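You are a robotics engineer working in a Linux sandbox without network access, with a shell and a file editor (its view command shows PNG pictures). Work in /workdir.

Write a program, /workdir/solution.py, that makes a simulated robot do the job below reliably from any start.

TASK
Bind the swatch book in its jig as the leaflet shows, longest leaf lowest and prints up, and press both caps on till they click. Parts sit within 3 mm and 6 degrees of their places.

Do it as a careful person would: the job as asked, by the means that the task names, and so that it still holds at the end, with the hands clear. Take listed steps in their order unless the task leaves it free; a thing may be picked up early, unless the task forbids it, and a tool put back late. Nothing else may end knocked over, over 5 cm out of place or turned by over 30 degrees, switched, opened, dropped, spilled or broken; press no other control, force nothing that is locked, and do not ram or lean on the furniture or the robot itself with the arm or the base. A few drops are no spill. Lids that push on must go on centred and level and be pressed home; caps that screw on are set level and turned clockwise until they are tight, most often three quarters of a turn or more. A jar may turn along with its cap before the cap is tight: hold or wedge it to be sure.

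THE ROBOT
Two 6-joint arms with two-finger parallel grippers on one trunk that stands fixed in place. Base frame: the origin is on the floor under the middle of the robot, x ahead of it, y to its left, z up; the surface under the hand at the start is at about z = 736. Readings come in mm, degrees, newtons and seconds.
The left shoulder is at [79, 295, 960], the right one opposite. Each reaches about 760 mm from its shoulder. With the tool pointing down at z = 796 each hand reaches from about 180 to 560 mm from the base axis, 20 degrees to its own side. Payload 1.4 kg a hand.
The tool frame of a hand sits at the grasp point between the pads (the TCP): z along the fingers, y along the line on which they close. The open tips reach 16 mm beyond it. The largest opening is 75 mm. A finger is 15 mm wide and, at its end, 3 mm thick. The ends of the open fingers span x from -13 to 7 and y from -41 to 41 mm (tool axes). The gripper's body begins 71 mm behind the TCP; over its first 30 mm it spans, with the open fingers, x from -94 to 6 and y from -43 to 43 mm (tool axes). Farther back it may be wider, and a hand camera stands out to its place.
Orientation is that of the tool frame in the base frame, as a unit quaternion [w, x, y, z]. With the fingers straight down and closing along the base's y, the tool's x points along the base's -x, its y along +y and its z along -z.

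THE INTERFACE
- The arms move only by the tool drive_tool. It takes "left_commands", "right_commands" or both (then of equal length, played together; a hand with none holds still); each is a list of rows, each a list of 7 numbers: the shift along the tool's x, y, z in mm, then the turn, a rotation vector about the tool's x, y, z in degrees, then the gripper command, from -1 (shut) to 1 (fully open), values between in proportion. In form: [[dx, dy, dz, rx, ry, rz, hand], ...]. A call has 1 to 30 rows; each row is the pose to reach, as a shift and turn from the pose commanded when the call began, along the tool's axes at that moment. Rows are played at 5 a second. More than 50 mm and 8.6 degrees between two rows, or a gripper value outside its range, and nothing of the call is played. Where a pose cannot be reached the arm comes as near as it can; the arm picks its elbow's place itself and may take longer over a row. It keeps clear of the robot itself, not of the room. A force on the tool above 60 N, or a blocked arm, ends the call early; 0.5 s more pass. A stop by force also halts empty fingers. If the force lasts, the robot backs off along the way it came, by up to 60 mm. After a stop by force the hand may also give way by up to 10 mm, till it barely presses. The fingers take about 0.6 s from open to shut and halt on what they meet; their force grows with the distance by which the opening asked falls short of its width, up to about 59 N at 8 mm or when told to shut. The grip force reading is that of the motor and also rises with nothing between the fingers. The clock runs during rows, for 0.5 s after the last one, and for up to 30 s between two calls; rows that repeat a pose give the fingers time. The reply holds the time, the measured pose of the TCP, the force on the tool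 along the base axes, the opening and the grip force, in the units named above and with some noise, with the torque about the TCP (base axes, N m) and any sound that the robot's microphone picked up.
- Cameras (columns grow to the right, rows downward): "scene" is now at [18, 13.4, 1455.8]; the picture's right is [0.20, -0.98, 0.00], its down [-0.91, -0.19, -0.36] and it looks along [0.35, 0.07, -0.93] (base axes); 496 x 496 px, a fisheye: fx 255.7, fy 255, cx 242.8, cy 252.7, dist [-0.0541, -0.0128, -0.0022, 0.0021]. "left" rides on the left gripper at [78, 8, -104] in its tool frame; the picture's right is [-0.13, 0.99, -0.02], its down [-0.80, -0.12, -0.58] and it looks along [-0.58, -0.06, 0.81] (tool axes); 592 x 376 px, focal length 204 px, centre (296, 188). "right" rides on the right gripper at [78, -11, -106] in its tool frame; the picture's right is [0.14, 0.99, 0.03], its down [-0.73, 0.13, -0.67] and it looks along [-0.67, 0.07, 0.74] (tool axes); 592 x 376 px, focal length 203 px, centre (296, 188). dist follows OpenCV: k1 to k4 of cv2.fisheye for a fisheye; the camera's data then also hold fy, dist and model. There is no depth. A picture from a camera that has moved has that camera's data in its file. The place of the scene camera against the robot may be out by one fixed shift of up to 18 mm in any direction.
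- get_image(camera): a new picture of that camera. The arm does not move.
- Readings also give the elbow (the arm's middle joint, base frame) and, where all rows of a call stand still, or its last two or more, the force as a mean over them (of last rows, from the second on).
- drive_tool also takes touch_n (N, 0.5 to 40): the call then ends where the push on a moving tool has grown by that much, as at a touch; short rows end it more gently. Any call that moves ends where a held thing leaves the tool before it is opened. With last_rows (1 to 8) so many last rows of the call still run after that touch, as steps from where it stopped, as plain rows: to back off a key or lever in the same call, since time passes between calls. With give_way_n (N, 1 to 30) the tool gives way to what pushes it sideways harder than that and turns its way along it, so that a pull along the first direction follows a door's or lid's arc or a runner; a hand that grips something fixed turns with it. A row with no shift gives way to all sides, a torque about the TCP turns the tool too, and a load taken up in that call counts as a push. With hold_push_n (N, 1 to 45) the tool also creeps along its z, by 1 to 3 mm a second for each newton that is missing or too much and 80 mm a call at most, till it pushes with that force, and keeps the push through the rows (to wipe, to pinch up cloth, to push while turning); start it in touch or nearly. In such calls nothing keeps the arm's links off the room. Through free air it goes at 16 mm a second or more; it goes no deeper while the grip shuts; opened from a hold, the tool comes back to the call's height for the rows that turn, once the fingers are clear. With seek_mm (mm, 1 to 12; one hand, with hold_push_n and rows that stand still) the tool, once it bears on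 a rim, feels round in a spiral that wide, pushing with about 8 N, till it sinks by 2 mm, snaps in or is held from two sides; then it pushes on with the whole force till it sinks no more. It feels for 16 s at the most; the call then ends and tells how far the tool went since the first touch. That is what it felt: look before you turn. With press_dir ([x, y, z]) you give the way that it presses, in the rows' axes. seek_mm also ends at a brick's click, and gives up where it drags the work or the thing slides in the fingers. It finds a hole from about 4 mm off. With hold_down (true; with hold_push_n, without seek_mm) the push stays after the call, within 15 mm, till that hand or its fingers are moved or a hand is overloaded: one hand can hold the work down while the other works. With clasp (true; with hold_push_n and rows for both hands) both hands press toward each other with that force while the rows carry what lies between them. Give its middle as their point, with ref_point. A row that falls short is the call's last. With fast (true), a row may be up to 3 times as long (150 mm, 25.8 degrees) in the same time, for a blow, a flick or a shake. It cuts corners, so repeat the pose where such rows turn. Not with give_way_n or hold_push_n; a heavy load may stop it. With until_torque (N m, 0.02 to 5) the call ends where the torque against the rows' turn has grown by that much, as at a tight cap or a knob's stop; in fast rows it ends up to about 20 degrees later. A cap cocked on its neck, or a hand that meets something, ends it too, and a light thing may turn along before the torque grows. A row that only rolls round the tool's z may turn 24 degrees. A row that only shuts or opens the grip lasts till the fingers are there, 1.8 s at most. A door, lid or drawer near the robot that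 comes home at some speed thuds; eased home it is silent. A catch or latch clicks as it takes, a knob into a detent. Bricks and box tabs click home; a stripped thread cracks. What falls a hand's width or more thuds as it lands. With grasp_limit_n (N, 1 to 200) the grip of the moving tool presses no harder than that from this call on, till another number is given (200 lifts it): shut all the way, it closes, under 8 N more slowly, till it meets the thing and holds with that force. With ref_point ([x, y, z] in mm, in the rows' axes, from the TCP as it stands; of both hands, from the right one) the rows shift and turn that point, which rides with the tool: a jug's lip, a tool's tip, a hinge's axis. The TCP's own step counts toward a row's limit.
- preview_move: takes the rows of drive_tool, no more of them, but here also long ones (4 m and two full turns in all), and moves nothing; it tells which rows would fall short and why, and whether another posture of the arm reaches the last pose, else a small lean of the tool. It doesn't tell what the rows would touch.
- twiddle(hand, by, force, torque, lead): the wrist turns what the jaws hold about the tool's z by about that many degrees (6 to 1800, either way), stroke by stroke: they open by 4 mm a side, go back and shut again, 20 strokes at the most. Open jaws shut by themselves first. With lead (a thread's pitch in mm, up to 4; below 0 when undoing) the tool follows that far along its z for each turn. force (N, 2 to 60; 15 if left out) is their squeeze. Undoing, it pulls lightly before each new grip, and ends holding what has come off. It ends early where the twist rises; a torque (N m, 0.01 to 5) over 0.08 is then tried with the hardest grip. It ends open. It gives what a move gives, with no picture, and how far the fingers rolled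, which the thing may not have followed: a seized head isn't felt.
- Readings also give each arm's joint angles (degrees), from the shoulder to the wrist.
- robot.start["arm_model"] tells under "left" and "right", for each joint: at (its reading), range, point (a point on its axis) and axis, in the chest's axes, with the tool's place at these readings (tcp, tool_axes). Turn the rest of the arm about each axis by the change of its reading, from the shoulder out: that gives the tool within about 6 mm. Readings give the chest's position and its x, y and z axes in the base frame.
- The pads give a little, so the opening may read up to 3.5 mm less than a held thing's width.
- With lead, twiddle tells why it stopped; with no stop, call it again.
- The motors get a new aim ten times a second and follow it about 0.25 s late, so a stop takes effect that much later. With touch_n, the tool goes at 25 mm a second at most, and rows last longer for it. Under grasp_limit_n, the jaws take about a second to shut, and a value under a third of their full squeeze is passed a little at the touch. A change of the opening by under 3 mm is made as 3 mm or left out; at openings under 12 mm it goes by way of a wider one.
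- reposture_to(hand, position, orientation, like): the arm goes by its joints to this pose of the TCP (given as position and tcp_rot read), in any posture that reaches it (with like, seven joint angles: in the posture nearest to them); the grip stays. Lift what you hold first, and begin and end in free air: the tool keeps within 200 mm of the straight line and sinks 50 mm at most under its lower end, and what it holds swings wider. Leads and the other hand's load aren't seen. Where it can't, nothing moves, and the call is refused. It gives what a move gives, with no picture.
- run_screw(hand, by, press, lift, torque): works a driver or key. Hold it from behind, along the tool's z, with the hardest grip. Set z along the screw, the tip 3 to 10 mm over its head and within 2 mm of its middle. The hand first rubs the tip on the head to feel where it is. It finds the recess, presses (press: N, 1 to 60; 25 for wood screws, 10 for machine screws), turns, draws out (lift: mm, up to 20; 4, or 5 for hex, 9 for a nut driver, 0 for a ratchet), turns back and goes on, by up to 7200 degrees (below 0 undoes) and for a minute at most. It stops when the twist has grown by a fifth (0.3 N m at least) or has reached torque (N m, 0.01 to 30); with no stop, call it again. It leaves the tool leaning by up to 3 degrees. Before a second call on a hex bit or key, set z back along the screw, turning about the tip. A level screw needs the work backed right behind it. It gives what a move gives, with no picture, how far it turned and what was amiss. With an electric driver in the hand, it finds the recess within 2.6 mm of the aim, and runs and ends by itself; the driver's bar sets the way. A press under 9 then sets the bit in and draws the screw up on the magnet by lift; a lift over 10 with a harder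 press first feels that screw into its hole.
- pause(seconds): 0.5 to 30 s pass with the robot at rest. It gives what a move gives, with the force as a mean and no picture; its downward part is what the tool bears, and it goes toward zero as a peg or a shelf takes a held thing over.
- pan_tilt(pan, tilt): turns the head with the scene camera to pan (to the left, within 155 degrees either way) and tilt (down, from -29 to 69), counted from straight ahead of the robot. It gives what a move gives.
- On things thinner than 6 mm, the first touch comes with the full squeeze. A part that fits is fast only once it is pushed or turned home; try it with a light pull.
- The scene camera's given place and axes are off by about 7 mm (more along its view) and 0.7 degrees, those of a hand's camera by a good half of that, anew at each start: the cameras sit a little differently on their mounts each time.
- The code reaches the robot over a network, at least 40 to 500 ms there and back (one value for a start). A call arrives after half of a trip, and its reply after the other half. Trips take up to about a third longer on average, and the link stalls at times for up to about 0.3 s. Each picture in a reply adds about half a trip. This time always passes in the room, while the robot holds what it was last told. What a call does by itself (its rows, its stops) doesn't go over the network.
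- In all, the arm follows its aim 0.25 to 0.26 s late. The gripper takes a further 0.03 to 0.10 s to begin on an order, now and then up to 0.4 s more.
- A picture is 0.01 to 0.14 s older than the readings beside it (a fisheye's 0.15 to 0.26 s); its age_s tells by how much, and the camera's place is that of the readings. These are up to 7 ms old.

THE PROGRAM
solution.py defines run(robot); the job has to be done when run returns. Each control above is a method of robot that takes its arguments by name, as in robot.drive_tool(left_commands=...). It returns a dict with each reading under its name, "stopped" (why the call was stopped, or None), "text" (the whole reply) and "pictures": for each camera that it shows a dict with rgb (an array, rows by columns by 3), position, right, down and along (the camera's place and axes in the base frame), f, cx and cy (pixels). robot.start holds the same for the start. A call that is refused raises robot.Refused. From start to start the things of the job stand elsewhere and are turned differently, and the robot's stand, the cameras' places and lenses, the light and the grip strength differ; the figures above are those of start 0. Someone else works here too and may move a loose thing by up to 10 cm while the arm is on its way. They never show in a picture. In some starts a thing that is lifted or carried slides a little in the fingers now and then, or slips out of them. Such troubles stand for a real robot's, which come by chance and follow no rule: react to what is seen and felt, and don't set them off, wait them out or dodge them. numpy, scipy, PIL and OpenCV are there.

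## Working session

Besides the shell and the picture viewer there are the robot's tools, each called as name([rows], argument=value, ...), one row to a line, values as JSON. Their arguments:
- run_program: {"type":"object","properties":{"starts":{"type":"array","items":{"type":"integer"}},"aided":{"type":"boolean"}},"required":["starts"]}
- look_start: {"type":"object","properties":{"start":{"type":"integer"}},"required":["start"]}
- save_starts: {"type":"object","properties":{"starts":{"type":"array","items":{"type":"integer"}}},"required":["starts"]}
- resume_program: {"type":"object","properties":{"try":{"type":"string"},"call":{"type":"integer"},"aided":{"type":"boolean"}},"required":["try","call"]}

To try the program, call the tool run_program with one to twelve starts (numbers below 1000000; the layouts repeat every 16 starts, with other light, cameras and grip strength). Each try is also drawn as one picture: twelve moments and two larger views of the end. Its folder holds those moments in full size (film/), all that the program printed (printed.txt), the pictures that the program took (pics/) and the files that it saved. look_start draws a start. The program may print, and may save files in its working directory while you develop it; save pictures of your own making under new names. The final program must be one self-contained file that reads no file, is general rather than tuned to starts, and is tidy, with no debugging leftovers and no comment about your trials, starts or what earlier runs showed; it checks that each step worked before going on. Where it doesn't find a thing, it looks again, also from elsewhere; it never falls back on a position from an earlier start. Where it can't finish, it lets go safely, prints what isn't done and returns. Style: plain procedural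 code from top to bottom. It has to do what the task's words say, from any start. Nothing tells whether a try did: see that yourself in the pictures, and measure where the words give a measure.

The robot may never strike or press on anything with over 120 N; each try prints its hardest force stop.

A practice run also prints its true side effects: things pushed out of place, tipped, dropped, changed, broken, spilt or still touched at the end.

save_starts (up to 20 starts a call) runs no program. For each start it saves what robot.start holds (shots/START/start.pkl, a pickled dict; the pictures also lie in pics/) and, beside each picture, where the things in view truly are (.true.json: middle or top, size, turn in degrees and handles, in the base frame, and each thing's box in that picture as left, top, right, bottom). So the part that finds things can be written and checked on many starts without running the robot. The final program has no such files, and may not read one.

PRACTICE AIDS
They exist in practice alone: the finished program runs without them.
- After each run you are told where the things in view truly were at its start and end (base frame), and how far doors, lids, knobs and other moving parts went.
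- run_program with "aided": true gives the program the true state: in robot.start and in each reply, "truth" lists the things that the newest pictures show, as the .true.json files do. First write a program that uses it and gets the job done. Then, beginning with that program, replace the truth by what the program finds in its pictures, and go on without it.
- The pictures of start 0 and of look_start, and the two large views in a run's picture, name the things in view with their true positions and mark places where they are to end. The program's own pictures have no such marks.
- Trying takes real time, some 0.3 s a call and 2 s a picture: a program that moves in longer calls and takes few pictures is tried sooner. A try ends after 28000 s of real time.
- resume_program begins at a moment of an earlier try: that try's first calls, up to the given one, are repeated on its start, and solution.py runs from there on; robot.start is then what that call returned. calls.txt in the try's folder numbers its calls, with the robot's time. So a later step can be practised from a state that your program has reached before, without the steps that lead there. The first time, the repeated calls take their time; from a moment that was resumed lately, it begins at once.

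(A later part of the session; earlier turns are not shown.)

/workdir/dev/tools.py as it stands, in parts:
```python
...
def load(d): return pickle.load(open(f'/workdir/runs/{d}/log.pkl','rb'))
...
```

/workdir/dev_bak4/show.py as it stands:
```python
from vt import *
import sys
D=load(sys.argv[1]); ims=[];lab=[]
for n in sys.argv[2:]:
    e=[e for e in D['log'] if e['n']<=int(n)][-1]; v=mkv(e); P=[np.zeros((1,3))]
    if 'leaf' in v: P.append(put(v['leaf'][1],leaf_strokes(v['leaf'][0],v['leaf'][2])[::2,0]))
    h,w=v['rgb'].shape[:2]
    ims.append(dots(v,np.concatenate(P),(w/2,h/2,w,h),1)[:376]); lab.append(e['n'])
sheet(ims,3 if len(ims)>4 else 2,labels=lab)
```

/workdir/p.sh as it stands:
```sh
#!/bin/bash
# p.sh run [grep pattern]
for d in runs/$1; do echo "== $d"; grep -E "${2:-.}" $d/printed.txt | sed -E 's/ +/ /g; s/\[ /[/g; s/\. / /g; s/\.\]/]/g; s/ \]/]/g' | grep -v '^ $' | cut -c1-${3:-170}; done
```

```bash
cd /workdir && ./p.sh '063_start3010' . 170 | tail -n +121 | grep -v -E 'hover|pushes' | head -60; cd dev; cat > /tmp/e.py <<'P'
import pickle,numpy as np
d=pickle.load(open('/workdir/runs/063_start3010/log.pkl','rb'))
last={}
for v in d['log']:
    for t in v.get('truth') or []:
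        if t['name'] in('long leaf rest','zigzag swatch leaf'):
            c=(tuple(np.round(t['centre'])),t.get('turn',t.get('yaw')))
            if last.get(t['name'])!=c: print(v['n'],t['name'],c, {k:x for k,x in t.items() if 'deg' in k}); last[t['name']]=c
P
PYTHONPATH=$PYTHONPATH:. python3 /tmp/e.py
```

```text
#684 shove [1.7 -1.8 -0.7 0.5 0.4 0.3] [0.4, -0.3, 3.4] [54.4 -58.66 0]
#686 shoved 686 [-2.7, 0.7, -1.0] [2.2 0.7 -0.8 -0.4 -0.2 -0]
#695 found zigzag leaf 0.938 [196.5 439.4 759 -16.3 -16.3 84.4]
#934 shove [1.9 -2.2 0.9 1.8 -0.3 1.1] [0.1, -2.0, 3.3] [28.13 -74.89 0]
#936 shoved 936 [2.1, 3.2, -3.5] [-0.3 -0.4 -2.2 0 -0.5 -0]
#945 found zigzag leaf 1 [199.6 424.4 747.8 -0.6 -0.1 82.1]
#1060 shove [2.2 -1.4 -2.1 0.1 -0.9 0.5] [0.3, -1.1, 3.0] [8.22 59.43 0]
#1062 shoved 1062 [-4.6, -2.5, 2.9] [1.6 -2.7 0.8 0.4 0.4 0]
#1071 found zigzag leaf 1 [197.3 473.6 747.9 0.3 -0 86.1]
#1144 spots 231
#1179 take left [-27.3 -0 13.2 -0 -170 -0] 0.935 [192.5 478.6 746.2 1.4 -0.3 86.2]
#1185 high 0.294 [0.2 0.7 -0.3 0.3 -0.3 0.1] 0.5 2.5
#1186 width 53.6 54.9
#1188 held [0.1 -0.2 0 0.1 -0 -0.2]
#1202 found zigzag leaf 0.968 [317.7 -45.1 739.8 0.2 0.9 52.4]
#1415 spots 209
#1425 take right [-38.6 -0 12.6 -0 -175 -0] 1 [320.5 -44.3 745.2 0.2 0.4 52.6]
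#1430 high 0.152 [-0 -0.6 -0.2 0.1 -0 -0.5] 0.5 2.5
#1431 width 53.6 54.9
#1433 held [0 -0.1 0.1 -0.2 0.2 -0.3]
#1447 found zigzag leaf 1 [258.1 143.8 747 -0.3 0.9 96.6]
#1453 take left [-41.4 0 12.6 179.8 0 7.9] 1 [258.9 141.7 745.9 -0.3 0.7 96.6]
#1459 high 0.794 [-0.2 -0.8 -0.8 -0.1 0.2 0.2] 0.5 2.5
#1460 width 53.6 54.9
#1462 held [0.6 0.4 0.1 -0.1 0.2 0.4]
#1464 tips [96.75 -0.09] 0.597 False
#1479 entered [0.2 0.6 -6.7 -0 -0.4 -0.4]
#1481 down -0.223
#1485 bound zigzag leaf 0.867 [0.7 0.5 -0.9 -0 0.1 -0.3] 1.01
#1485 tips [96.88 0.25] 0.699 True
#1485 CHECKPOINT title cover
#1489 scene title cover [(0.74, array([457., -246])), (0.46, array([523., -191])), (0.44, array([446., 17])), (0.39, array([211., 441])), (0.38, array([445., 42]))]
#1492 found title cover 1 [453.1 -244.2 768 -0.6 -0.2 -111.1]
#1496 spots 272
#1506 take right [-32.7 0 10.8 179.3 0 15.7] 1 [454.1 -243 767.3 -0.8 -0.2 -111.2]
#1515 high -2.36 [0.4 1.2 2.4 -1.5 -1.2 -0.1] 2.44 0.5
#1520 high 0.882 [0.1 -0.1 -0.9 0.2 -0.3 0.1] 2.44 -0.68
#1521 width 53.6 54.6
#1523 held [0.1 0.1 0.3 -0 0 -0.1]
#1538 found title cover 1 [243.2 125 749.8 -0.1 0.2 127]
#1544 take left [-41.4 0 12.6 179.8 0 7.9] 1 [244.4 123.1 747.7 -0.4 0.3 127]
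#1550 high -0.0385 [-1 -0.9 -0 -0.6 -0.2 0.3] 0.5 2.5
#1551 width 53.6 54.4
#1553 held [1.3 -0.5 0.7 -0 -0.1 -0.8]
#1556 tips [96.68 -0.15] 0.666 False
#1564 entered [0.3 0.5 -5.5 -0.3 -0.3 0.1]
#1566 down -0.819
#1570 bound title cover 0.875 [0.2 0.6 0.7 -0.2 -0.7 -0.3] 1.01
#1570 tips [97.08 0.28] 0.758 True
#1570 CHECKPOINT square
#1572 askew [0 0.14 0.42] -0.209
#1572 CHECKPOINT 0
#1577 scene caps [(0.97, array([278., 14])), (0.97, array([440., 74])), (0.75, array([714., -62])), (0.43, array([398., 48])), (0.41, array([358., 44]))]
#1583 found cap 1 [277 8.7 747.7 0 -0.2 1] 0 0.172
#1704 plan left [279.6 5.5 768.9 -70.2 -150.6 -9.2] [344.5 217.4 809 -28.7 -162.7 -3.8] True
#1716 high -0.541 [0.2 -0.5 0.6 -1.2 -0.2 -0.5] 0 0.5
#1717 width 15.1 16.1
#1719 held cap [-1.7 -0.2 20.7 -177 -0.4 -24.5]
#1723 gauge [4 1.8 0.8 0.1 -0.9 -0.2] [-2.3, -0.2, 8.2]
#1726 tips [97.08 -0.12] 0.787 True
6 zigzag swatch leaf ((np.float64(202.0), np.float64(438.0), np.float64(750.0)), -75.0) {}
6 long leaf rest ((np.float64(346.0), np.float64(455.0), np.float64(746.0)), -108.0) {}
72 zigzag swatch leaf ((np.float64(202.0), np.float64(438.0), np.float64(750.0)), -74.0) {}
72 long leaf rest ((np.float64(347.0), np.float64(455.0), np.float64(746.0)), -109.0) {}
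95 zigzag swatch leaf ((np.float64(201.0), np.float64(439.0), np.float64(749.0)), -73.0) {}
95 long leaf rest ((np.float64(348.0), np.float64(456.0), np.float64(746.0)), -109.0) {}
686 zigzag swatch leaf ((np.float64(201.0), np.float64(392.0), np.float64(748.0)), -95.0) {}
686 long leaf rest ((np.float64(368.0), np.float64(437.0), np.float64(746.0)), -102.0) {}
936 zigzag swatch leaf ((np.float64(201.0), np.float64(382.0), np.float64(739.0)), -98.0) {}
936 long leaf rest ((np.float64(382.0), np.float64(418.0), np.float64(746.0)), -94.0) {}
1062 zigzag swatch leaf ((np.float64(202.0), np.float64(424.0), np.float64(739.0)), -94.0) {}
1188 zigzag swatch leaf ((np.float64(204.0), np.float64(425.0), np.float64(767.0)), -95.0) {}
1202 zigzag swatch leaf ((np.float64(298.0), np.float64(-80.0), np.float64(739.0)), -128.0) {}
1433 zigzag swatch leaf ((np.float64(298.0), np.float64(-80.0), np.float64(769.0)), -128.0) {}
1447 zigzag swatch leaf ((np.float64(268.0), np.float64(106.0), np.float64(739.0)), -84.0) {}
1462 zigzag swatch leaf ((np.float64(269.0), np.float64(105.0), np.float64(768.0)), -84.0) {}
1464 zigzag swatch leaf ((np.float64(364.0), np.float64(157.0), np.float64(795.0)), -84.0) {}
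1467 zigzag swatch leaf ((np.float64(366.0), np.float64(176.0), np.float64(784.0)), -84.0) {}
1472 zigzag swatch leaf ((np.float64(368.0), np.float64(176.0), np.float64(784.0)), -84.0) {}
1477 zigzag swatch leaf ((np.float64(367.0), np.float64(176.0), np.float64(784.0)), -84.0) {}
1479 zigzag swatch leaf ((np.float64(364.0), np.float64(178.0), np.float64(772.0)), -84.0) {}
1481 zigzag swatch leaf ((np.float64(364.0), np.float64(178.0), np.float64(765.0)), -84.0) {}
1485 zigzag swatch leaf ((np.float64(364.0), np.float64(179.0), np.float64(762.0)), -84.0) {}
1570 zigzag swatch leaf ((np.float64(364.0), np.float64(178.0), np.float64(762.0)), -84.0) {}
1726 zigzag swatch leaf ((np.float64(364.0), np.float64(179.0), np.float64(762.0)), -84.0) {}
1757 zigzag swatch leaf ((np.float64(364.0), np.float64(178.0), np.float64(762.0)), -84.0) {}
1781 zigzag swatch leaf ((np.float64(364.0), np.float64(179.0), np.float64(762.0)), -84.0) {}
1787 zigzag swatch leaf ((np.float64(364.0), np.float64(178.0), np.float64(762.0)), -84.0) {}
```

```bash
cd /workdir && cat dev/hand.py
```

```text
# ---------------------------------------------------------------- taking, setting down and leading onto the posts

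HOVER = 7.0  # a thing is lined up this far above the posts' tips
FRONT, FLANK = 170.0, 480.0  # beyond these, ahead or to the side, a thing is clear of the robot's stand
GIVE = 0.85  # the opening reads this much less than a held thing's width


def cheapest(ways):
    return sorted(ways, key=lambda way: way[0])


def first(count, ways):
    return list(itertools.islice(ways, count))


def doubt(job, point, reach):
    """What speaks against a thing lying at a point: that it is out of reach, or has been looked at in vain."""
    beyond = norm((point - nearest_arm(job, point)["base"])[:2]) - reach
    return max(0, beyond) / 100 + 0.15 * sum(norm((point - other)[:2]) < 35 for other in job["searched"])


def bare_spots(job, corners, headings):
    """(cost, pose) of places on the table close beside the jig where a thing with this outline can be put down."""
    view, half = survey(job), np.array([340, 200])
    x, y = np.meshgrid(*[np.arange(-h, h, 2.0) for h in half])
    uv, seen = plane_pixels(view, *put(job["jig"], np.dstack([x, y, 0 * x - BOARD_THICK])).transpose(2, 0, 1))
    bare = cv2.medianBlur((seen * (sample(likeness(view, "clutter"), uv) < 0.7)).astype(np.uint8), 3)
    room = 2 * cv2.distanceTransform(np.pad(bare[1:-1, 1:-1], 1), cv2.DIST_L2, 5)
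    x, y = np.meshgrid(*np.linspace(corners.min(0)[:2], corners.max(0)[:2], 40).T)
    body, spots = np.dstack([x, y, 0 * x]), []
    for along, side, heading in itertools.product(range(-200, 201, 20), (1, -1), headings):
        row = []
        for out in range(80, 161, 4):
            T = pose((along, side * out, -BOARD_THICK), (0, 0, heading)) @ pose(-corners[:4].mean(0))
            margin = sample(room, (put(T, body)[..., :2] + half) / 2, cv2.INTER_LINEAR).min()
            behind = side * inv(job["jig"])[1, 3] < 0
            if margin > 4:
                row.append((25 / min(margin, 25) + abs(along) / 100 + out / 100 + 2 * behind, job["jig"] @ T))
        spots += cheapest(row)[:1]
    say('spots', len(spots))  #D
    return cheapest(spots)


def works_at(arm, T, margin=2):
    """Whether the hand gets to a pose and just above it, with its camera looking past the robot's stand."""
    x, y, _ = put(T, arm["mount"][:3, 3])
    return (x > FRONT or abs(y) > FLANK) and reaches(arm, T, margin) and reaches(arm, raised(T, 25))


def shunned(job, T):
    """Extra cost for a grip like one that has been tried in vain."""
    return 4 * sum(norm((T - other)[:3, 3]) < 8 and norm(turn_of(inv(T) @ other)) < 25 for other in job["tried"])


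def at_posts(job, points):
    """Extra cost for coming near a post, or the cap on it."""
    gaps = put(inv(job["jig"] @ job["book"]), points).reshape(-1, 1, 3) - job["size"] * PAIR
    return 3 * max(0, 15 - np.linalg.norm(gaps[..., :2], axis=2).min())


def occupied(job, view, T, xs, ys):
    """Extra cost for the jig or other things on a grid of points about T."""
    x, y = np.meshgrid(xs, ys)
    points = put(levelled(T), np.dstack([x, y, 0 * x]))
    uv, seen = plane_pixels(view, *points.transpose(2, 0, 1))
    over_jig = (abs(put(inv(job["jig"]), points)[..., :2]) < (BOARD_X, BOARD_Y)).all(2)
    return 60 * np.maximum(over_jig, np.where(seen, sample(view["tinted"], uv), 0.1)).mean() + at_posts(job, points)


def crowding(job, view, T, half):
    """Extra cost for what lies under the open fingers and their sloping backs, round a thing of this half width."""
    along, across = np.arange(-16 - 60 * max(0, T[2, 0]), 10), np.outer((1, -1), half + np.arange(5, 16))
    return occupied(job, view, T @ pose((0, 0, TIP)), along, across)


def best_reach(job, choices, place):
    """The best arm and choice out of (cost, tool pose in the frame of place, ...)."""
    ways = cheapest((cost + strain(arm, place @ T) + shunned(job, place @ T), arm, T, more) for arm in job["arms"]
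                    for cost, T, *more in choices if works_at(arm, raised(place @ T, -8), 4))
    for _, arm, T, more in ways:
        if unhindered(arm, place @ T):
            job["tried"].append(place @ T)
            return arm, T, *more
    raise Setback("out of reach")


def close_in(arm, T, see, slack, floor, extra=0.5):
    """Bring the open fingers down onto a grip, aiming extra below it.

    What the thing lies on may stop them as far above the grip as floor."""
    for _ in range(7):
        T = line_up(arm, T, see, 13, 1.0)
        dip(arm, raised(T, -extra), 0)
        T = see(T)
        off, high = inv(T) @ tool(arm), above(arm, T)
        say(' high', high, six(off), floor, extra)  #D
        highest = max(slack + 0.4, floor + min(extra, 3) if extra > 1.4 else 0)
        if -slack < high < highest and (abs(off[:2, 3]) < (4, 3.5)).all():
            return T
        if extra > 3 and high > slack:
            break
        extra += np.clip(0.5 * high, -1.5, 1.5)
    raise Setback("the fingers did not get into place")


def shove(job, arm, T, see, shift):
    """Bring the shut fingers down to the tool pose T, and push what lies before them by shift."""
    grip_to(arm, 0)
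    go(job, arm, raised(T, 45))
    T = line_up(arm, see(T), see, 22, 2.5)
    dip(arm, T, 0)
    say('shove', six(inv(see(T)) @ tool(arm)), arm['force'], shift)  #D
    follow(arm, line(T, pose(shift) @ T), 3)
    say('shoved', look(job, arm)['n'], arm['force'], six(inv(pose(shift) @ T) @ tool(arm)))  #D
    move(arm, pose(40 * UP - shift / 6) @ tool(arm))


def pinch(arm, width, force):
    """Shut the fingers on a thing of about this width. Returns its measured width."""
    grip_to(arm, 0, grasp_limit_n=force)
    say('width', arm['width'], width)  #D
    if abs(arm["width"] + GIVE - width) > 3:
        raise Setback("the grip missed")
    return arm["width"] + GIVE


def lift(arm, held):
    """Raise what the fingers grip, which has the pose held in the tool frame."""
    arm.update(held=held, origin=tool(arm) @ held)
    move(arm, raised(tool(arm), 30))


def let_go(arm, room=13):
    arm["held"] = None
    grip_to(arm, arm["width"] + room)
    move(arm, raised(tool(arm), 45))


def put_down(job, arm, spot):
    go(job, arm, raised(spot @ inv(arm["held"]), 10))
    move(arm, raised(spot @ inv(arm["held"]), -1))
    let_go(arm)


def free_hands(job, place):
    """After a setback, put back what is still held, unless it is on the posts.

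    Returns where to look for the thing that was taken at place."""
    for arm in job["arms"]:
        held, arm["held"] = arm["held"], None
        if held is not None:
            grip_to(arm, 0)
            if arm["width"] > EMPTY and arm["origin"] is not None:
                arm["held"] = held
                place = arm["origin"]
                put_down(job, arm, place)
            else:
                place = levelled(tool(arm) @ held)
                place[2, 3] = job["table"] + 15
        if not arm["opening"]:
            let_go(arm)
    return place


def straddle(job, top, depth):
    """Set open fingers on both sides of the book, this deep below a pose in the jig's frame. Returns their arm."""
    def see(_):
        see_jig(job, arm, look(job, arm))
        return arm["jig"] @ top @ grip

    def see_level(_):
        T = see(None)
        say(' stack', above(arm, T))  #D
        return raised(T, above(arm, T))

    grips = [tool_at((0, 0, 0), turn, pitch) for turn in (0, 180) for pitch in range(-30, 31, 5)]
    arm, grip = best_reach(job, [(heel(grip), raised(grip, heel(grip))) for grip in grips], job["jig"] @ top)
    grip_to(arm, OPEN)
    visit_jig(job, arm, raised(job["jig"] @ top @ grip, 30))
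    dip(arm, line_up(arm, arm["jig"] @ top @ grip, see, HOVER + THICK, 1.0), depth)
    short = depth + above(arm, see(None))
    say(' short', short)  #D
    if short > 1.5:
        move(arm, raised(tool(arm), -short))
    take_aim(arm, None, see_level, 0.8)
    return arm


def centre_cover(job):
    """Slide a back cover that juts out over the jig's rim back toward the middle, where the fences still bear it."""
    for _ in range(3):
        middle = pose((-job["size"] * POST_X, 0, job["size"] * COVER_THICK))
        (x, y, z), due = job["book"][:3, 3], job["size"] * POST_X
        if x < due + 6 and abs(y) < 8.5:
            return
        goal = pose((min(x, due + 2), np.clip(y, -3, 3), z), UP * np.clip(heading_of(job["book"]), -1, 1))
        try:
            arm = straddle(job, job["book"] @ middle, 6.5)
            pinch(arm, 2 * COVER_Y * job["size"], 15)
            move(arm, raised(arm["jig"] @ goal @ inv(arm["jig"] @ job["book"]) @ tool(arm), 3))
        except Setback as setback:
            say('SETBACK', setback)  #D
            print(f"back cover: {setback}")
        free_hands(job, None)
        find_posts(job)


def lead_on(job, arm, entry, see_held):
    """Start the held thing onto the posts. entry is its pose at their tips, counted from midway between these."""
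    def goal(shift):
        return arm["jig"] @ tips(job) @ entry @ pose(shift) @ inv(arm["held"])

    def see(_):
        see_jig(job, arm, see_held())
        return goal((x, y, 0))

    arm["jig"] = job["jig"]
    go(job, arm, goal((-20, 0, HOVER + 9)))
    for misses, (x, y) in enumerate([(0, 0), (0, 0), (-1.2, 0), (1.2, 0), (0, 1.2), (0, -1.2), (-2.4, 0), (2.4, 0)]):
        see_tips(job, see_jig(job, arm, see_held()), 16 if misses > 1 else 8, anchored=misses > 0)
        dip(arm, line_up(arm, goal((x, y, 0)), see, HOVER, 0.45), 7)
        off = (tool(arm) - see(None)) @ arm["held"]
        say(' entered', six(inv(goal((0, 0, 0)) @ arm["held"]) @ tool(arm) @ arm["held"]))  #D
        if -5.5 < off[2, 3] < -0.5:
            move(arm, raised(tool(arm), -9 - off[2, 3]))
            off = (tool(arm) - see(None)) @ arm["held"]
            say(' entered', six(inv(goal((0, 0, 0)) @ arm["held"]) @ tool(arm) @ arm["held"]), 'again')  #D
        if off[2, 3] < -4 and norm(off[:2, 3]) < 3:
            arm["origin"] = None
            return
        move(arm, raised(tool(arm), HOVER + 5))
        move(arm, goal((-20, 0, HOVER + 5)))
    raise Setback("it did not go over the posts")
```

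```bash
cd /workdir && for d in runs/*_start*; do s=${d##*start}; s=${s%%_*}; if [ $((s%16)) = 2 ] || [ $((s%16)) = 1 ]; then echo "$d $((s%16)) shoves: $(grep -c 'shove ' $d/printed.txt) $(grep -m1 'found zigzag' $d/printed.txt | tr -s ' ')"; fi; done 2>/dev/null | tail -32
```

```text
runs/021_start1 1 shoves: 0 #299 found zigzag leaf 1 [356.2 393.2 775.5 0.3 0.1 97.8]
runs/022_start2 2 shoves: 0 
runs/023_start2 2 shoves: 0 #229 found zigzag leaf 0.897 [180.1 491.5 758.4 -13.4 -19.5 104. ]
runs/025_start2 2 shoves: 0 
runs/029_start1602 2 shoves: 0 #402 found zigzag leaf 0.95 [164.3 489. 749.7 -0.8 -3.4 114.6]
runs/030_start1602 2 shoves: 0 
runs/031_start1602 2 shoves: 0 
runs/032_start1602 2 shoves: 0 #242 found zigzag leaf 1 [165.4 490.1 751.4 -0.9 -3.1 114.5]
runs/033_start2 2 shoves: 0 
runs/034_start1602 2 shoves: 0 #7 found zigzag leaf 0.984 [163.9 490.1 751.4 -1.2 -3.3 114.2]
runs/035_start2 2 shoves: 0 
runs/036_start1602 2 shoves: 0 #20 found zigzag leaf 0.95 [163.9 490.1 750.4 -0.8 -3.5 114.3]
runs/037_start1601 1 shoves: 0 #235 found zigzag leaf 1 [359.7 396.2 780. -0. -0. 97.9]
runs/037_start1618 2 shoves: 0 #490 found zigzag leaf 1 [169. 492.2 747.3 -0.8 -3.6 111.5]
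runs/038_start1601 1 shoves: 0 
runs/039_start1618 2 shoves: 0 #11 found zigzag leaf 1 [169.2 492.4 747.1 -1.2 -3.6 111.5]
runs/040_start1601 1 shoves: 0 
runs/041_start1618 2 shoves: 0 #12 found zigzag leaf 0.984 [169.1 492.2 746.9 -0.7 -3.6 111.5]
runs/042_start1601 1 shoves: 0 
runs/043_start1617 1 shoves: 0 #299 found zigzag leaf 0.9 [357.3 393.7 779.1 0.4 -0.1 97.4]
runs/044_start1601 1 shoves: 1 #234 found zigzag leaf 1 [359.1 396.2 778.7 -0. -0.1 98.2]
runs/044_start1618 2 shoves: 0 #251 found zigzag leaf 0.963 [177.8 487.9 757.5 -13.6 -18.4 107.7]
runs/045_start1602 2 shoves: 1 #285 found zigzag leaf 1 [164. 490.2 750. -0.8 -3.5 114.2]
runs/045_start1618 2 shoves: 2 #248 found zigzag leaf 0.946 [179.9 488.6 754.2 -13.7 -18.6 107. ]
runs/050_start2001 1 shoves: 0 
runs/050_start2002 2 shoves: 0 
runs/052_start2017 1 shoves: 4 #411 found zigzag leaf 0.983 [354.5 394.4 776.4 0.6 -0. 98.2]
runs/052_start2018 2 shoves: 1 #389 found zigzag leaf 0.824 [181.6 488.3 761.9 -16.3 -24.1 103.9]
runs/054_start2033 1 shoves: 1 #238 found zigzag leaf 1 [355.4 394.9 778. 0.2 -0.2 97.7]
runs/054_start2034 2 shoves: 1 #343 found zigzag leaf 0.864 [179.2 486.2 753.3 -13. -15.5 104.9]
runs/063_start3009 1 shoves: 1 #249 found zigzag leaf 1 [353.9 395.7 779. -0.1 -0. 98.8]
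runs/063_start3010 2 shoves: 3 #542 found zigzag leaf 0.93 [176.5 485.8 755.9 -14.2 -18.6 106.8]
```

```bash
cd /workdir && cat dev/move.py
```

```text
# ---------------------------------------------------------------- moving and looking

TIP = 15.7  # the fingertips' reach beyond the TCP
TIP_CORNERS = np.array([(-10, 0, TIP), (7, 0, TIP)])
EMPTY = 8.0  # shut fingers that are closer than this hold nothing
# Per joint: how far friction keeps it behind its command (going down, going up), the run-up from which it comes to
# rest repeatably, its range, and its stiffness in N mm a radian.
TRAIL = np.array([[-0.4, -1.8, -0.7, -0.75, -0.8, -0.75], [0.4, 1.35, 0.8, 0.6, 0.85, 0.75]])
RUN_UP = np.array([0.7, 0.9, 0.7, -1.7, 1.7, 1.0])
RANGE = np.array([[-140, -85, 10, -89, -89, -119.5], [140, 110, 165, 89, 89, 119.5]])
STIFFNESS = np.array([80, 76, 76, 11, 10, 10]) * 1000.0
SWING = 330.0  # this close to its base, a hand swings clear of what stands at the back of the table
NEAR = 280.0  # nearer than this, a rising or turning hand may meet the robot's body


class Setback(Exception):
    """A step did not work."""


def listen(arm, reply):
    """A cap snaps as it goes home, and pops if it comes loose again."""
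    arm["heard"] += re.findall(r"\b(click|snap|pop)\b", reply["text"])


def read(arm, reply):
    hand, side = arm["hand"], SIDE[arm["hand"]]
    swing, lift, _, elbow, pitch, lean, roll = reply[hand + "_joint angles"]
    q = np.array([-side * swing, lift, elbow, pitch, side * (90 - lean), -side * roll])
    q += np.linalg.pinv(slopes(arm, q)[:3]) @ (reply[hand + "_position"] - forward(arm, q)[:3, 3])
    arm.update(joints=q, posture=reply[hand + "_joint angles"], width=reply[hand + "_grip_width"],
               force=reply[hand + "_wrist_force"])
    listen(arm, reply)


def new_arm(robot, hand, heard):
    arm = arm_links(robot.start["arm_model"][hand], robot.start["chest position"])
    arm.update(robot=robot, hand=hand, error=np.zeros(6), kick=np.full((2, 6), 1.25), opening=OPEN, held=None,
               parked=False, adrift=False, hitches=[], heard=heard)
    read(arm, robot.start)
    mount = inv(tool(arm)) @ camera_pose(robot.start["pictures"][hand])
    arm.update(aim=arm["joints"], given_mount=mount, mount=mount, lens=robot.start["pictures"][hand])
    return arm


def tool(arm):
    return forward(arm, arm["joints"] + arm["error"])


def reaches(arm, T, margin=2):
    return joints_for(arm, T, arm["error"])[1] > margin


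def strain(arm, T):
    """The cost of working at a pose: with its elbow nearly straight the arm is hard to steer."""
    return max(0, 62 - joints_for(arm, T, arm["error"])[0][2]) ** 2 / 60


def raised(T, height):
    return pose((0, 0, height)) @ T


def tool_at(place, heading, pitch=0, roll=0):
    """The tool with its fingertips at a place and its camera toward heading; pitch brings the camera overhead."""
    return pose(place, (0, 0, heading)) @ pose(turn=(180 + roll, 0, 0)) @ pose(turn=(0, pitch, 0)) @ pose((0, 0, -TIP))


def heel(T):
    """How far a fingertip's lower corner lies below its middle."""
    return put(T, (0, 0, TIP))[2] - put(T, TIP_CORNERS)[:, 2].min()


def bearing(arm, point):
    return np.degrees(np.arctan2(*(point - arm["base"])[1::-1]))


def leaned(arm, T, pivot, lean):
    """T tipped about a pivot toward the arm, which lets the arm reach farther."""
    return pose(pivot, put(pose(turn=(0, 0, bearing(arm, pivot))), (0, -lean, 0))) @ pose(-pivot) @ T


def commands(arm, rows):
    steps = [inv(forward(arm, arm["aim"])) @ forward(arm, q) for q in rows]
    grip = 2 * arm["opening"] / OPEN - 1
    return {arm["hand"] + "_commands": [np.r_[step[:3, 3], turn_of(step), grip].tolist() for step in steps]}


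def unhindered(arm, T):
    """Whether the arm keeps clear of the robot's own body at a pose and above it, with a little to spare."""
    def clear(height):
        row = joints_for(arm, pose((*(14 * inward / norm(inward)), height)) @ T, arm["error"])[0]
        text = arm["robot"].preview_move(**commands(arm, [row]))["text"]
        return "no clear posture" not in text or "other arm" in text

    if any(norm((T - other)[:2, 3]) < 25 and norm(turn_of(inv(T) @ other)) < 12 for other in arm["hitches"]):
        return False
    x, y = abs(arm["base"][:2])
    inward = [x, np.clip(T[1, 3], -y, y)] - T[:2, 3]
    return T[0, 3] > 340 or all(clear(height) for height in (-8, 48, 20))


def regain_aim(arm):
    """Rows count from the commanded pose. After a call that ended early, command a known one."""
    T = forward(arm, arm["aim"])
    quaternion = np.roll(Rotation.from_matrix(T[:3, :3]).as_quat(), 1)
    try:
        read(arm, arm["robot"].reposture_to(hand=arm["hand"], position=T[:3, 3].tolist(),
                                            orientation=quaternion.tolist(), like=list(arm["posture"])))
        arm["adrift"] = False
    except arm["robot"].Refused as refusal:
        print(f"{arm['hand']} arm: {refusal}")


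def play(arm, aims, hold=0, **options):
    """Command the joints through these angles, in as many rows as that takes."""
    rows = [arm["aim"]]
    for aim in np.clip(aims, *RANGE):
        step = inv(forward(arm, rows[-1])) @ forward(arm, aim)
        count = max(norm(step[:3, 3]) / 42, norm(turn_of(step)) / 7.5, abs(aim - rows[-1]).max() / 7.5)
        rows += list(np.linspace(rows[-1], aim, int(count) + 2)[1:])
    rows = rows[1:] + rows[-1:] * hold
    while rows:
        reply = arm["robot"].drive_tool(**commands(arm, rows[:30]), **options)
        read(arm, reply)
        arm.update(aim=rows[:30][-1], parked=False)
        if reply["stopped"] or "out of reach" in reply["text"]:
            arm.update(aim=arm["joints"], adrift=True, hitches=arm["hitches"] + [tool(arm)] * ("body" in reply["text"]))
            raise Setback(reply["stopped"] or "the arm fell short")
        if arm["held"] is not None and arm["width"] < EMPTY:
            raise Setback("it slipped out of the fingers")
        rows = rows[30:]


def follow(arm, poses, hold=0):
    """Bring the tool through these poses, each joint commanded ahead by as much as it trails."""
    last, lead, aims = arm["joints"], arm["aim"] - arm["joints"], []
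    for T in poses:
        q = joints_for(arm, T, arm["error"])[0]
        last, lead = q, np.clip(lead + 12 * (q - last), *TRAIL)
        aims.append(q + lead)
    play(arm, aims, hold)


def between(A, B, part):
    T = A @ pose(turn=part * turn_of(inv(A) @ B))
    T[:3, 3] += part * (B - A)[:3, 3]
    return T


def eased(count):
    return (1 - np.cos(np.linspace(0, np.pi, int(count) + 5)[1:])) / 2


def line(A, B):
    return [between(A, B, part) for part in eased(max(norm((B - A)[:3, 3]) / 15, norm(turn_of(inv(A) @ B)) / 4))]


def lines(poses):
    return [X for A, B in zip(poses, poses[1:]) if norm(A - B) > 1 for X in line(A, B)]


def move(arm, T):
    follow(arm, line(tool(arm), T), 3)


def settle(arm, T):
    """Come down to a pose with every joint taking its run-up."""
    follow(arm, line(tool(arm), forward(arm, joints_for(arm, T)[0] - RUN_UP)), 1)
    move(arm, T)


def swung(arm, T, height):
    """The tool pose T raised by a turn of the shoulder alone."""
    q = joints_for(arm, T)[0]
    q[1] += height / slopes(arm, q)[2, 1]
    return forward(arm, q)


def point_of(arm):
    """What the hand aims with: the thing it holds, or else its fingertips."""
    return pose((0, 0, TIP)) if arm["held"] is None else arm["held"]


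def above(arm, T):
    return ((tool(arm) - T) @ point_of(arm))[2, 3]


def tap_wrist(arm, T, rest, slack):
    """Tap the wrist joints, which stick when moved slowly, till the shoulder alone can bring the tool to T.

    Returns the number of taps."""
    goal = T @ point_of(arm)
    for taps in range(8):
        q, now = arm["joints"], tool(arm) @ point_of(arm)
        J = slopes(arm, q + arm["error"], point_of(arm))[[0, 1, 2, 5]]
        need = np.linalg.solve(J[:, [1, 3, 4, 5]], np.r_[(goal - now)[:3, 3], turn_of(goal @ inv(now))[2]])
        need = np.r_[0, 0, 0, need[1:]]
        if norm(J @ need) < slack + 0.04 * taps:
            break
        need = np.clip(need, -0.6, 0.6) * (abs(need) * np.linalg.norm(J, axis=0) > slack / 2)
        rest, side = np.r_[rest[:3], (q + TRAIL.mean(0))[3:]], ((need > 0).astype(int), range(6))
        play(arm, [rest, rest + np.sign(need) * arm["kick"][side] + 2 * need, rest], 1)
        TAPS.append((SPY[0].n, arm["hand"], q, need, np.sign(need) * arm["kick"][side] + 2 * need, rest, arm["joints"]))  #D
        shortfall = np.sign(need) * np.clip(need + q - arm["joints"], -0.3, 0.3)
        arm["kick"][side] = np.clip(arm["kick"][side] + 0.7 * shortfall, 0.7, 1.9)
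    return taps


def take_aim(arm, T, see, slack, rounds=3):
    """Look and tap in turns. see(T) tells by the hand's camera where the tool pose T lies.

    Returns that pose, and whether the aim is steady."""
    rest = arm["joints"] + TRAIL.mean(0)
    for _ in range(rounds):
        T = see(T)
        off = six(inv(T @ point_of(arm)) @ tool(arm) @ point_of(arm))  #D
        taps = tap_wrist(arm, T, rest, slack)
        say(' hover', off, 'taps', taps, 'elbow', int(arm['joints'][2]))  #D
        if taps <= 1:
            break
    return T, taps <= 4


def line_up(arm, T, see, height, slack):
    """Hover this high over the tool pose T, from where the shoulder alone brings the tool to it. Returns T as seen."""
    for _ in range(3):
        settle(arm, swung(arm, T, height))
        T, steady = take_aim(arm, T, see, slack)
        if steady and abs(above(arm, T) - height) < 5:
            break
    return T


def dip(arm, T, depth):
    """Lower the tool by the shoulder to the height of T, and from there straight down.

    The straighter the elbow, the more of that way is lost in the shoulder's friction."""
    fall = above(arm, T) + np.clip((100 - arm["joints"][2]) / 27, -0.7, 2)
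    way = [swung(arm, tool(arm), -fall * part) for part in (0.05, 0.1, 0.3, 0.55, 0.8, 1)]
    follow(arm, way + [raised(way[-1], -z) for z in np.linspace(0, depth, int(depth / 2.5) + 2)[1:]], 3)


def way_out(arm, T, height, swings):
    """Poses that lead from T up to a height, and to where the hand is free to turn or to swing round the arm's base."""
    rise, out = max(0, height - T[2, 3]), (T[:3, 3] - arm["base"]) * [1, 1, 0]
    spare = min(T[0, 3] - NEAR, put(T, -arm["tool"])[0] + 75 - NEAR) - 30 * min(2, len(arm["hitches"]))
    top = pose((np.clip(-spare, 0, 0.6 * rise), 0, rise)) @ T
    if spare < 0:
        return [T, top, pose((-spare * (T[2, 3] < height + 110), 0, rise)) @ T]
    return [T, top, pose(-out * swings * np.clip(1 - SWING / norm(out), 0, spare / out[0])) @ top]


def route(arm, T, height, swings):
    """Poses that lead up to a height, round the arm's base, and down to T. A held thing stays level."""
    before, after = way_out(arm, tool(arm), height, swings), way_out(arm, T, height, swings)[::-1]
    slants = [inv(pose(X[:3, 3] * [1, 1, 0], (0, 0, heading_of(X)))) @ X for X in (before[-1], after[0])]
    first, last = (joints_for(arm, X)[0] for X in (before[-1], after[0]))
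    arc = []
    for part in eased(abs(last - first).max() / 4):
        X = forward(arm, first + part * (last - first))
        arc.append(pose(X[:3, 3] * [1, 1, 0], (0, 0, heading_of(X))) @ between(*slants, part))
    return lines(before) + arc + lines(after)


def travel(arm, T, height):
    """Go to a pose, with the arm drawn in on the way if that leads far round its base or beyond its reach."""
    if arm["adrift"]:
        follow(arm, lines(way_out(arm, tool(arm), height + 40, True)), 3)
        regain_aim(arm)
    way = route(arm, T, height, abs(bearing(arm, T[:3, 3]) - bearing(arm, tool(arm)[:3, 3])) > 8)
    follow(arm, way if all(reaches(arm, X, 0) for X in way) else route(arm, T, height, True), 3)
    lag = arm["aim"] - arm["joints"]
    if arm["adrift"] or abs(lag - np.clip(lag, *TRAIL)).max() > 1:
        say('REGAIN', arm['hand'], arm['adrift'], lag)  #D
        regain_aim(arm)


def grip_to(arm, opening, **options):
    arm["opening"] = min(opening, OPEN)
    play(arm, [arm["aim"]], 1 if opening else 4, **options)


def balanced(view, table):
    view["clear"] = np.pad(view["clear"][2:-2, 2:-2], 2)
    view["colour"] = (view["rgb"] / table_colour(view, table)).astype(np.float32)
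    view["wood"] = soft(view, "wood")
    return view


def look(job, arm):
    reply = job["robot"].get_image(camera=arm["hand"])
    view = dict(reply["pictures"][arm["hand"]])
    listen(arm, reply)
    arm["joints"] = joints_for(arm, camera_pose(view) @ inv(arm["given_mount"]))[0]
    view.update(joints=arm["joints"], pose=tool(arm) @ arm["mount"],
                clear=beside_gripper(view, arm["mount"], arm["width"]))
    return balanced(view, job["table"])


def park(job, arm):
    """Put an arm aside, commanded to just where it rests, as a stop of the other arm would leave it."""
    if not arm["parked"]:
        side = SIDE[arm["hand"]]
        travel(arm, tool_at((200, 500 * side, job["table"] + 200), 180 + 55 * side), job["table"] + 120)
        play(arm, [arm["joints"]])
        arm["parked"] = True


def go(job, arm, T):
    """Travel clear of the things on the table, with the other arm out of the way."""
    for other in job["arms"]:
        if other is not arm:
            park(job, other)
    travel(arm, T, job["table"] + 85)


def look_down(job, arm, point, heading, height, back=35, pitch=15):
    """A view of a point past the open fingers, from the pose in reach that is most like the one asked for."""
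    choices = itertools.product(range(-12, 61, 3), range(-180, 180, 10))
    for lean, turn in sorted(choices, key=lambda c: 4 * abs(c[0]) + abs(c[1])):
        T = leaned(arm, pose(point, (0, 0, heading + turn)) @ tool_at((-back, 0, height), 0, pitch), point, lean)
        if reaches(arm, T, 3) and unhindered(arm, T):
            arm["opening"] = OPEN
            go(job, arm, T)
            view = look(job, arm)
            view["tinted"] = soft(view, "tinted")
            return view
    raise Setback("out of reach")


def survey(job):
    """The whole table as the head's camera sees it."""
    for arm in job["arms"]:
        park(job, arm)
    view = dict(job["robot"].get_image(camera="scene")["pictures"]["scene"])
    view.update(pose=job["head_error"] @ camera_pose(view), clear=np.ones(view["rgb"].shape[:2], np.float32))
    if job["leaflet"] is not None:
        hide(view["clear"], pixels(view, put(inv(view["pose"]), job["leaflet"])))
    return balanced(view, job["table"])
```

```bash
cd /workdir/dev && cat show.py | head -40; PYTHONPATH=$PYTHONPATH:. python3 show.py 063_start3010 542 598 684 686 695 936
```

```text
from vt import *
import sys
D=load(sys.argv[1]); ims=[];lab=[]
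for n in sys.argv[2:]:
    z=n.endswith('z'); n=n.rstrip('z')
    e=[e for e in D['log'] if e['n']<=int(n)][-1]; v=mkv(e); P=[np.zeros((1,3))]; c=None
    if 'leaf' in v: P.append(put(v['leaf'][1],leaf_strokes(v['leaf'][0],v['leaf'][2])[::2,0])); c=v['leaf'][1][:3,3]
    if 'cap' in v: T,s,t=(*v['cap'],0)[:3]; P.append(put(T,silhouette(T,cap_body(s,t))[:,0])); c=T[:3,3]
    if 'tips' in v: P.append(put(v['tips'][0],v['tips'][1]*PAIR)); c=v['tips'][0][:3,3]
    if 'jig' in v: P.append(put(v['jig'],np.r_[strokes(oblong(-BOARD_X,BOARD_X,BOARD_Y),10)[:,0],oblong(-SCREW[0],*SCREW)]))
    h,w=v['rgb'].shape[:2]
    ims.append(dots(v,np.concatenate(P),(*pixels(v,c),140,110),3) if z else dots(v,np.concatenate(P),(w/2,h/2,420,376),1)); lab.append(e['n'])
sheet(ims,min(len(ims),3 if len(ims)!=4 else 2),labels=lab)
```

View /workdir/pics/a.png

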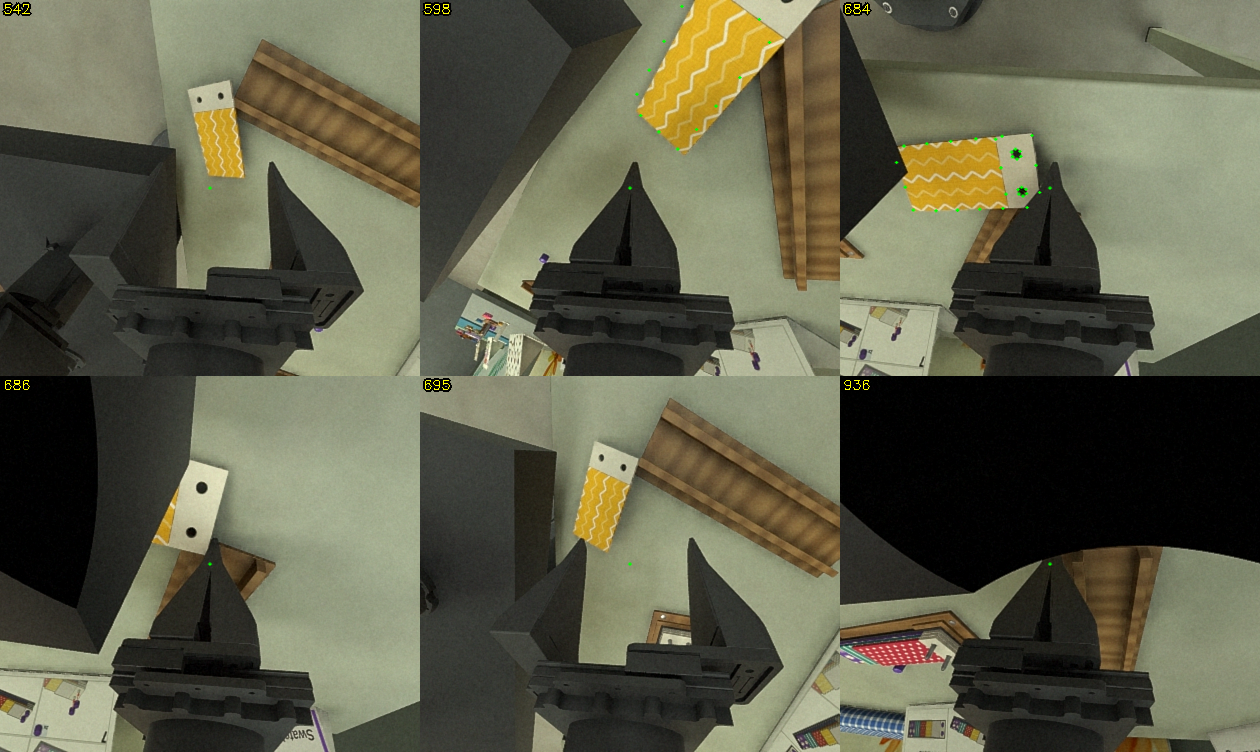

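```bash
cd /workdir && cat dev/vis.py | sed -n 1,140p; grep -n -A8 'def shows_end' dev/*.py | cut -d- -f3- | head -12
```

```text
# ---------------------------------------------------------------- pictures

OPEN = 75.0
# Outline of a finger in the tool frame, y counted from its pad: the outer edge down to the tip, then the inner one.
FINGER = np.array([(6, 22.5, -50), (5.75, 7.35, -13.47), (5.52, 2.6, 13.86), (5.52, 0, 13.86), (-6.73, -0.39, 12.54),
                   (-44.8, 1.72, -30)])


def camera_pose(picture):
    T = pose(picture["position"])
    T[:3, :3] = Rotation.from_matrix(np.column_stack([picture[k] for k in ("right", "down", "along")])).as_matrix()
    return T


def pixels(view, points):
    """Where points of the camera's frame lie in its picture."""
    if "dist" in view:
        r = np.hypot(points[..., 0], points[..., 1]) + 1e-9
        t = np.arctan2(r, points[..., 2])
        gain = t * (1 + sum(k * t ** (2 * i + 2) for i, k in enumerate(view["dist"]))) / r
    else:
        gain = 1 / np.maximum(points[..., 2], 1)
    centre = np.array([view["cx"], view["cy"]]) - 0.5
    return points[..., :2] * gain[..., None] * [view["f"], view.get("fy", view["f"])] + centre


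def sample(image, uv, how=cv2.INTER_CUBIC):
    uv = np.clip(uv, -9, 999).astype(np.float32)
    return cv2.remap(image, uv[..., 0], uv[..., 1], how)


def ramp(value, zero, one):
    return np.clip((value - zero) / (one - zero), 0, 1)


def hide(mask, uv, margin=2):
    corners = [np.round(uv).astype(np.int32)]
    cv2.fillPoly(mask, corners, 0)
    cv2.polylines(mask, corners, True, 0, 2 * margin)


def beside_gripper(view, mount, width):
    """1 where a hand's camera sees past its own gripper."""
    mask = np.ones(view["rgb"].shape[:2], np.float32)
    finger = np.vstack([[(6, 25, -66), (6, 25, -54)], FINGER, [(-85, 2, -75)]]) + [0, width / 2, 0]
    body = [(6, -75, -62), (6, 75, -62), (6, 75, -105), (6, -75, -105)]
    for outline in (finger, finger * [1, -1, 1], body):
        hide(mask, pixels(view, put(inv(mount), outline)))
    return mask


def plane_pixels(view, x, y, z):
    """Pixels of points of the base frame, and which of them the view shows."""
    points = put(inv(view["pose"]), np.dstack([x, y, z + 0 * x]))
    uv = pixels(view, points)
    return uv, sample(view["clear"], uv, cv2.INTER_NEAREST) * (points[..., 2] > 30)


def table_colour(view, table):
    uv, seen = plane_pixels(view, *np.meshgrid(np.arange(240, 700, 6.0), np.arange(-600, 600, 6.0)), table)
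    rgb = sample(cv2.blur(view["rgb"], (3, 3)), uv)[seen > 0] + 1.0
    if len(rgb) < 200:
        rgb = view["rgb"][view["clear"] > 0] + 1.0
    pale = rgb.min(1) / rgb.max(1)
    rgb = rgb[pale >= min(0.62, np.median(pale))]
    return np.median(rgb[rgb.sum(1) >= 0.6 * np.percentile(rgb.sum(1), 90)], 0)


def likeness(view, kind):
    """How much (0 to 1) each pixel has this kind of colour."""
    hue, sat, val = cv2.split(cv2.cvtColor(cv2.GaussianBlur(view["colour"], (0, 0), 0.6), cv2.COLOR_RGB2HSV))
    if kind in HUES:
        middle, spread, least_sat, least_val = HUES[kind]
        off = abs((hue - middle + 180) % 360 - 180)
        return (ramp(off, spread + 4, spread - 4) * ramp(sat, 0.7 * least_sat, 1.3 * least_sat)
                * ramp(val, 0.8 * least_val, 1.2 * least_val))
    if kind == "dark":
        return ramp(val, 0.62, 0.48) * ramp(sat * val, 0.17, 0.1)
    if kind == "pale":
        return ramp(val, 0.55, 0.75) * ramp(sat, 0.25, 0.15)
    if kind == "coloured":
        return 1 - likeness(view, "pale")
    if kind == "tinted":
        return ramp(sat, 0.17, 0.28)
    grey = view["colour"].min(2)
    if kind == "clutter":
        edges = cv2.morphologyEx(cv2.GaussianBlur(grey, (0, 0), 1), cv2.MORPH_GRADIENT, np.ones((3, 3)))
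        return np.maximum(ramp(edges, 0.08, 0.16), ramp(sat, 0.2, 0.3))
    patch = np.ones((5, 5) if "dist" in view else (15, 15))
    if kind == "lilac":
        blue = cv2.GaussianBlur(view["colour"][..., 2] - view["colour"][..., 1], (0, 0), 0.7)
        return ramp(cv2.morphologyEx(np.maximum(blue, -0.03), cv2.MORPH_TOPHAT, patch), 0.025, 0.1)
    paper = cv2.morphologyEx(cv2.blur(grey, (2, 2)), cv2.MORPH_CLOSE, patch)
    return ramp(grey / (paper + 0.01), 0.95, 0.7) * ramp(paper, 0.65, 0.85)


# Hue, its spread, least saturation and least brightness, with the table taken as white.
HUES = {"purple": (266, 27, 0.22, 0.25), "teal": (183, 24, 0.22, 0.3), "red": (354, 21, 0.4, 0.4),
        "yellow": (52, 18, 0.42, 0.75), "wood": (28, 24, 0.2, 0.25)}


def soft(view, kind):
    return cv2.GaussianBlur(likeness(view, kind), (0, 0), 1)


def match(view, boxes, z, xs, ys, headings, step=2.5, count=1):
    """Best (score, pose) of a flat thing at height z. A box is: kind of colour, x from, x to, y from, y to, weight."""
    x, y = np.meshgrid(np.arange(xs[0] - 150, xs[1] + 150, step), np.arange(ys[0] - 150, ys[1] + 150, step))
    uv, seen = plane_pixels(view, x, y, z)
    maps = {kind: (sample(likeness(view, kind), uv, cv2.INTER_LINEAR) * seen + 0.3 * (1 - seen)).astype(np.float32)
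            for kind in {box[0] for box in boxes}}
    middle = (min(box[1] for box in boxes) + max(box[2] for box in boxes)) / 2
    n = int(max(np.hypot(abs(box[i] - middle), box[k]) for box in boxes for i in (1, 2) for k in (3, 4)) / step) + 1
    grid = np.dstack([*np.meshgrid(*[np.arange(-n, n + 1) * step] * 2), np.zeros((2 * n + 1,) * 2)])
    best, turn = np.full(x.shape, -9.0), np.zeros(x.shape)
    for heading in headings:
        u, v, _ = put(pose((middle, 0, 0), (0, 0, -heading)), grid).transpose(2, 0, 1)
        kernels = dict.fromkeys(maps, 0)
        for kind, x0, x1, y0, y1, weight in boxes:
            inside = ramp(np.minimum(u - x0, x1 - u), -step / 2, step / 2)
            inside = inside * ramp(np.minimum(v - y0, y1 - v), -step / 2, step / 2)
            kernels[kind] = kernels[kind] + weight * inside / inside.sum()
        score = sum(cv2.filter2D(maps[kind], -1, kernels[kind]) for kind in maps)
        turn[score > best] = heading
        best = np.maximum(best, score)
    best[(x < xs[0]) | (x > xs[1]) | (y < ys[0]) | (y > ys[1])] = -9
    best -= 1 - cv2.blur(seen.astype(np.float32), (n, n))
    found = []
    for _ in range(count):
        i = np.unravel_index(best.argmax(), best.shape)
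        found.append((best[i], pose((x[i], y[i], z), (0, 0, turn[i])) @ pose((-middle, 0, 0))))
        best[np.hypot(x - x[i], y - y[i]) < 25] = -9
    return found


def box_score(view, boxes, T):
    """The score of match for one pose in the camera's frame."""
    maps, score = {kind: likeness(view, kind) for kind in {box[0] for box in boxes}}, 0
    for kind, x0, x1, y0, y1, weight in boxes:
        x, y = np.meshgrid(np.arange(x0 + 0.5, x1, 1.5), np.arange(y0 + 0.5, y1, 1.5))
dev/things.py:138:def shows_end(view, jig):
    """Whether a picture holds each of the screws beyond the posts, which fix the jig's place along its length."""
    return pixels(view, put(jig, END))[:, 1] > 4


# The back cover: half its length and width, its thickness; its posts' place from its middle, height and radius.
COVER_X, COVER_Y, COVER_THICK, POST_X, POST_TOP, POST_R = 112.5, 30.0, 5.0, 96.0, 34.0, 2.75
RECESS, FENCE = 1.016, 4.0  # a cover above this size lies on top of the jig's fences


dev/things_old.py:134:def shows_end(view, jig):
    """Whether a picture holds each of the screws beyond the posts, which fix the jig's place along its length."""
```

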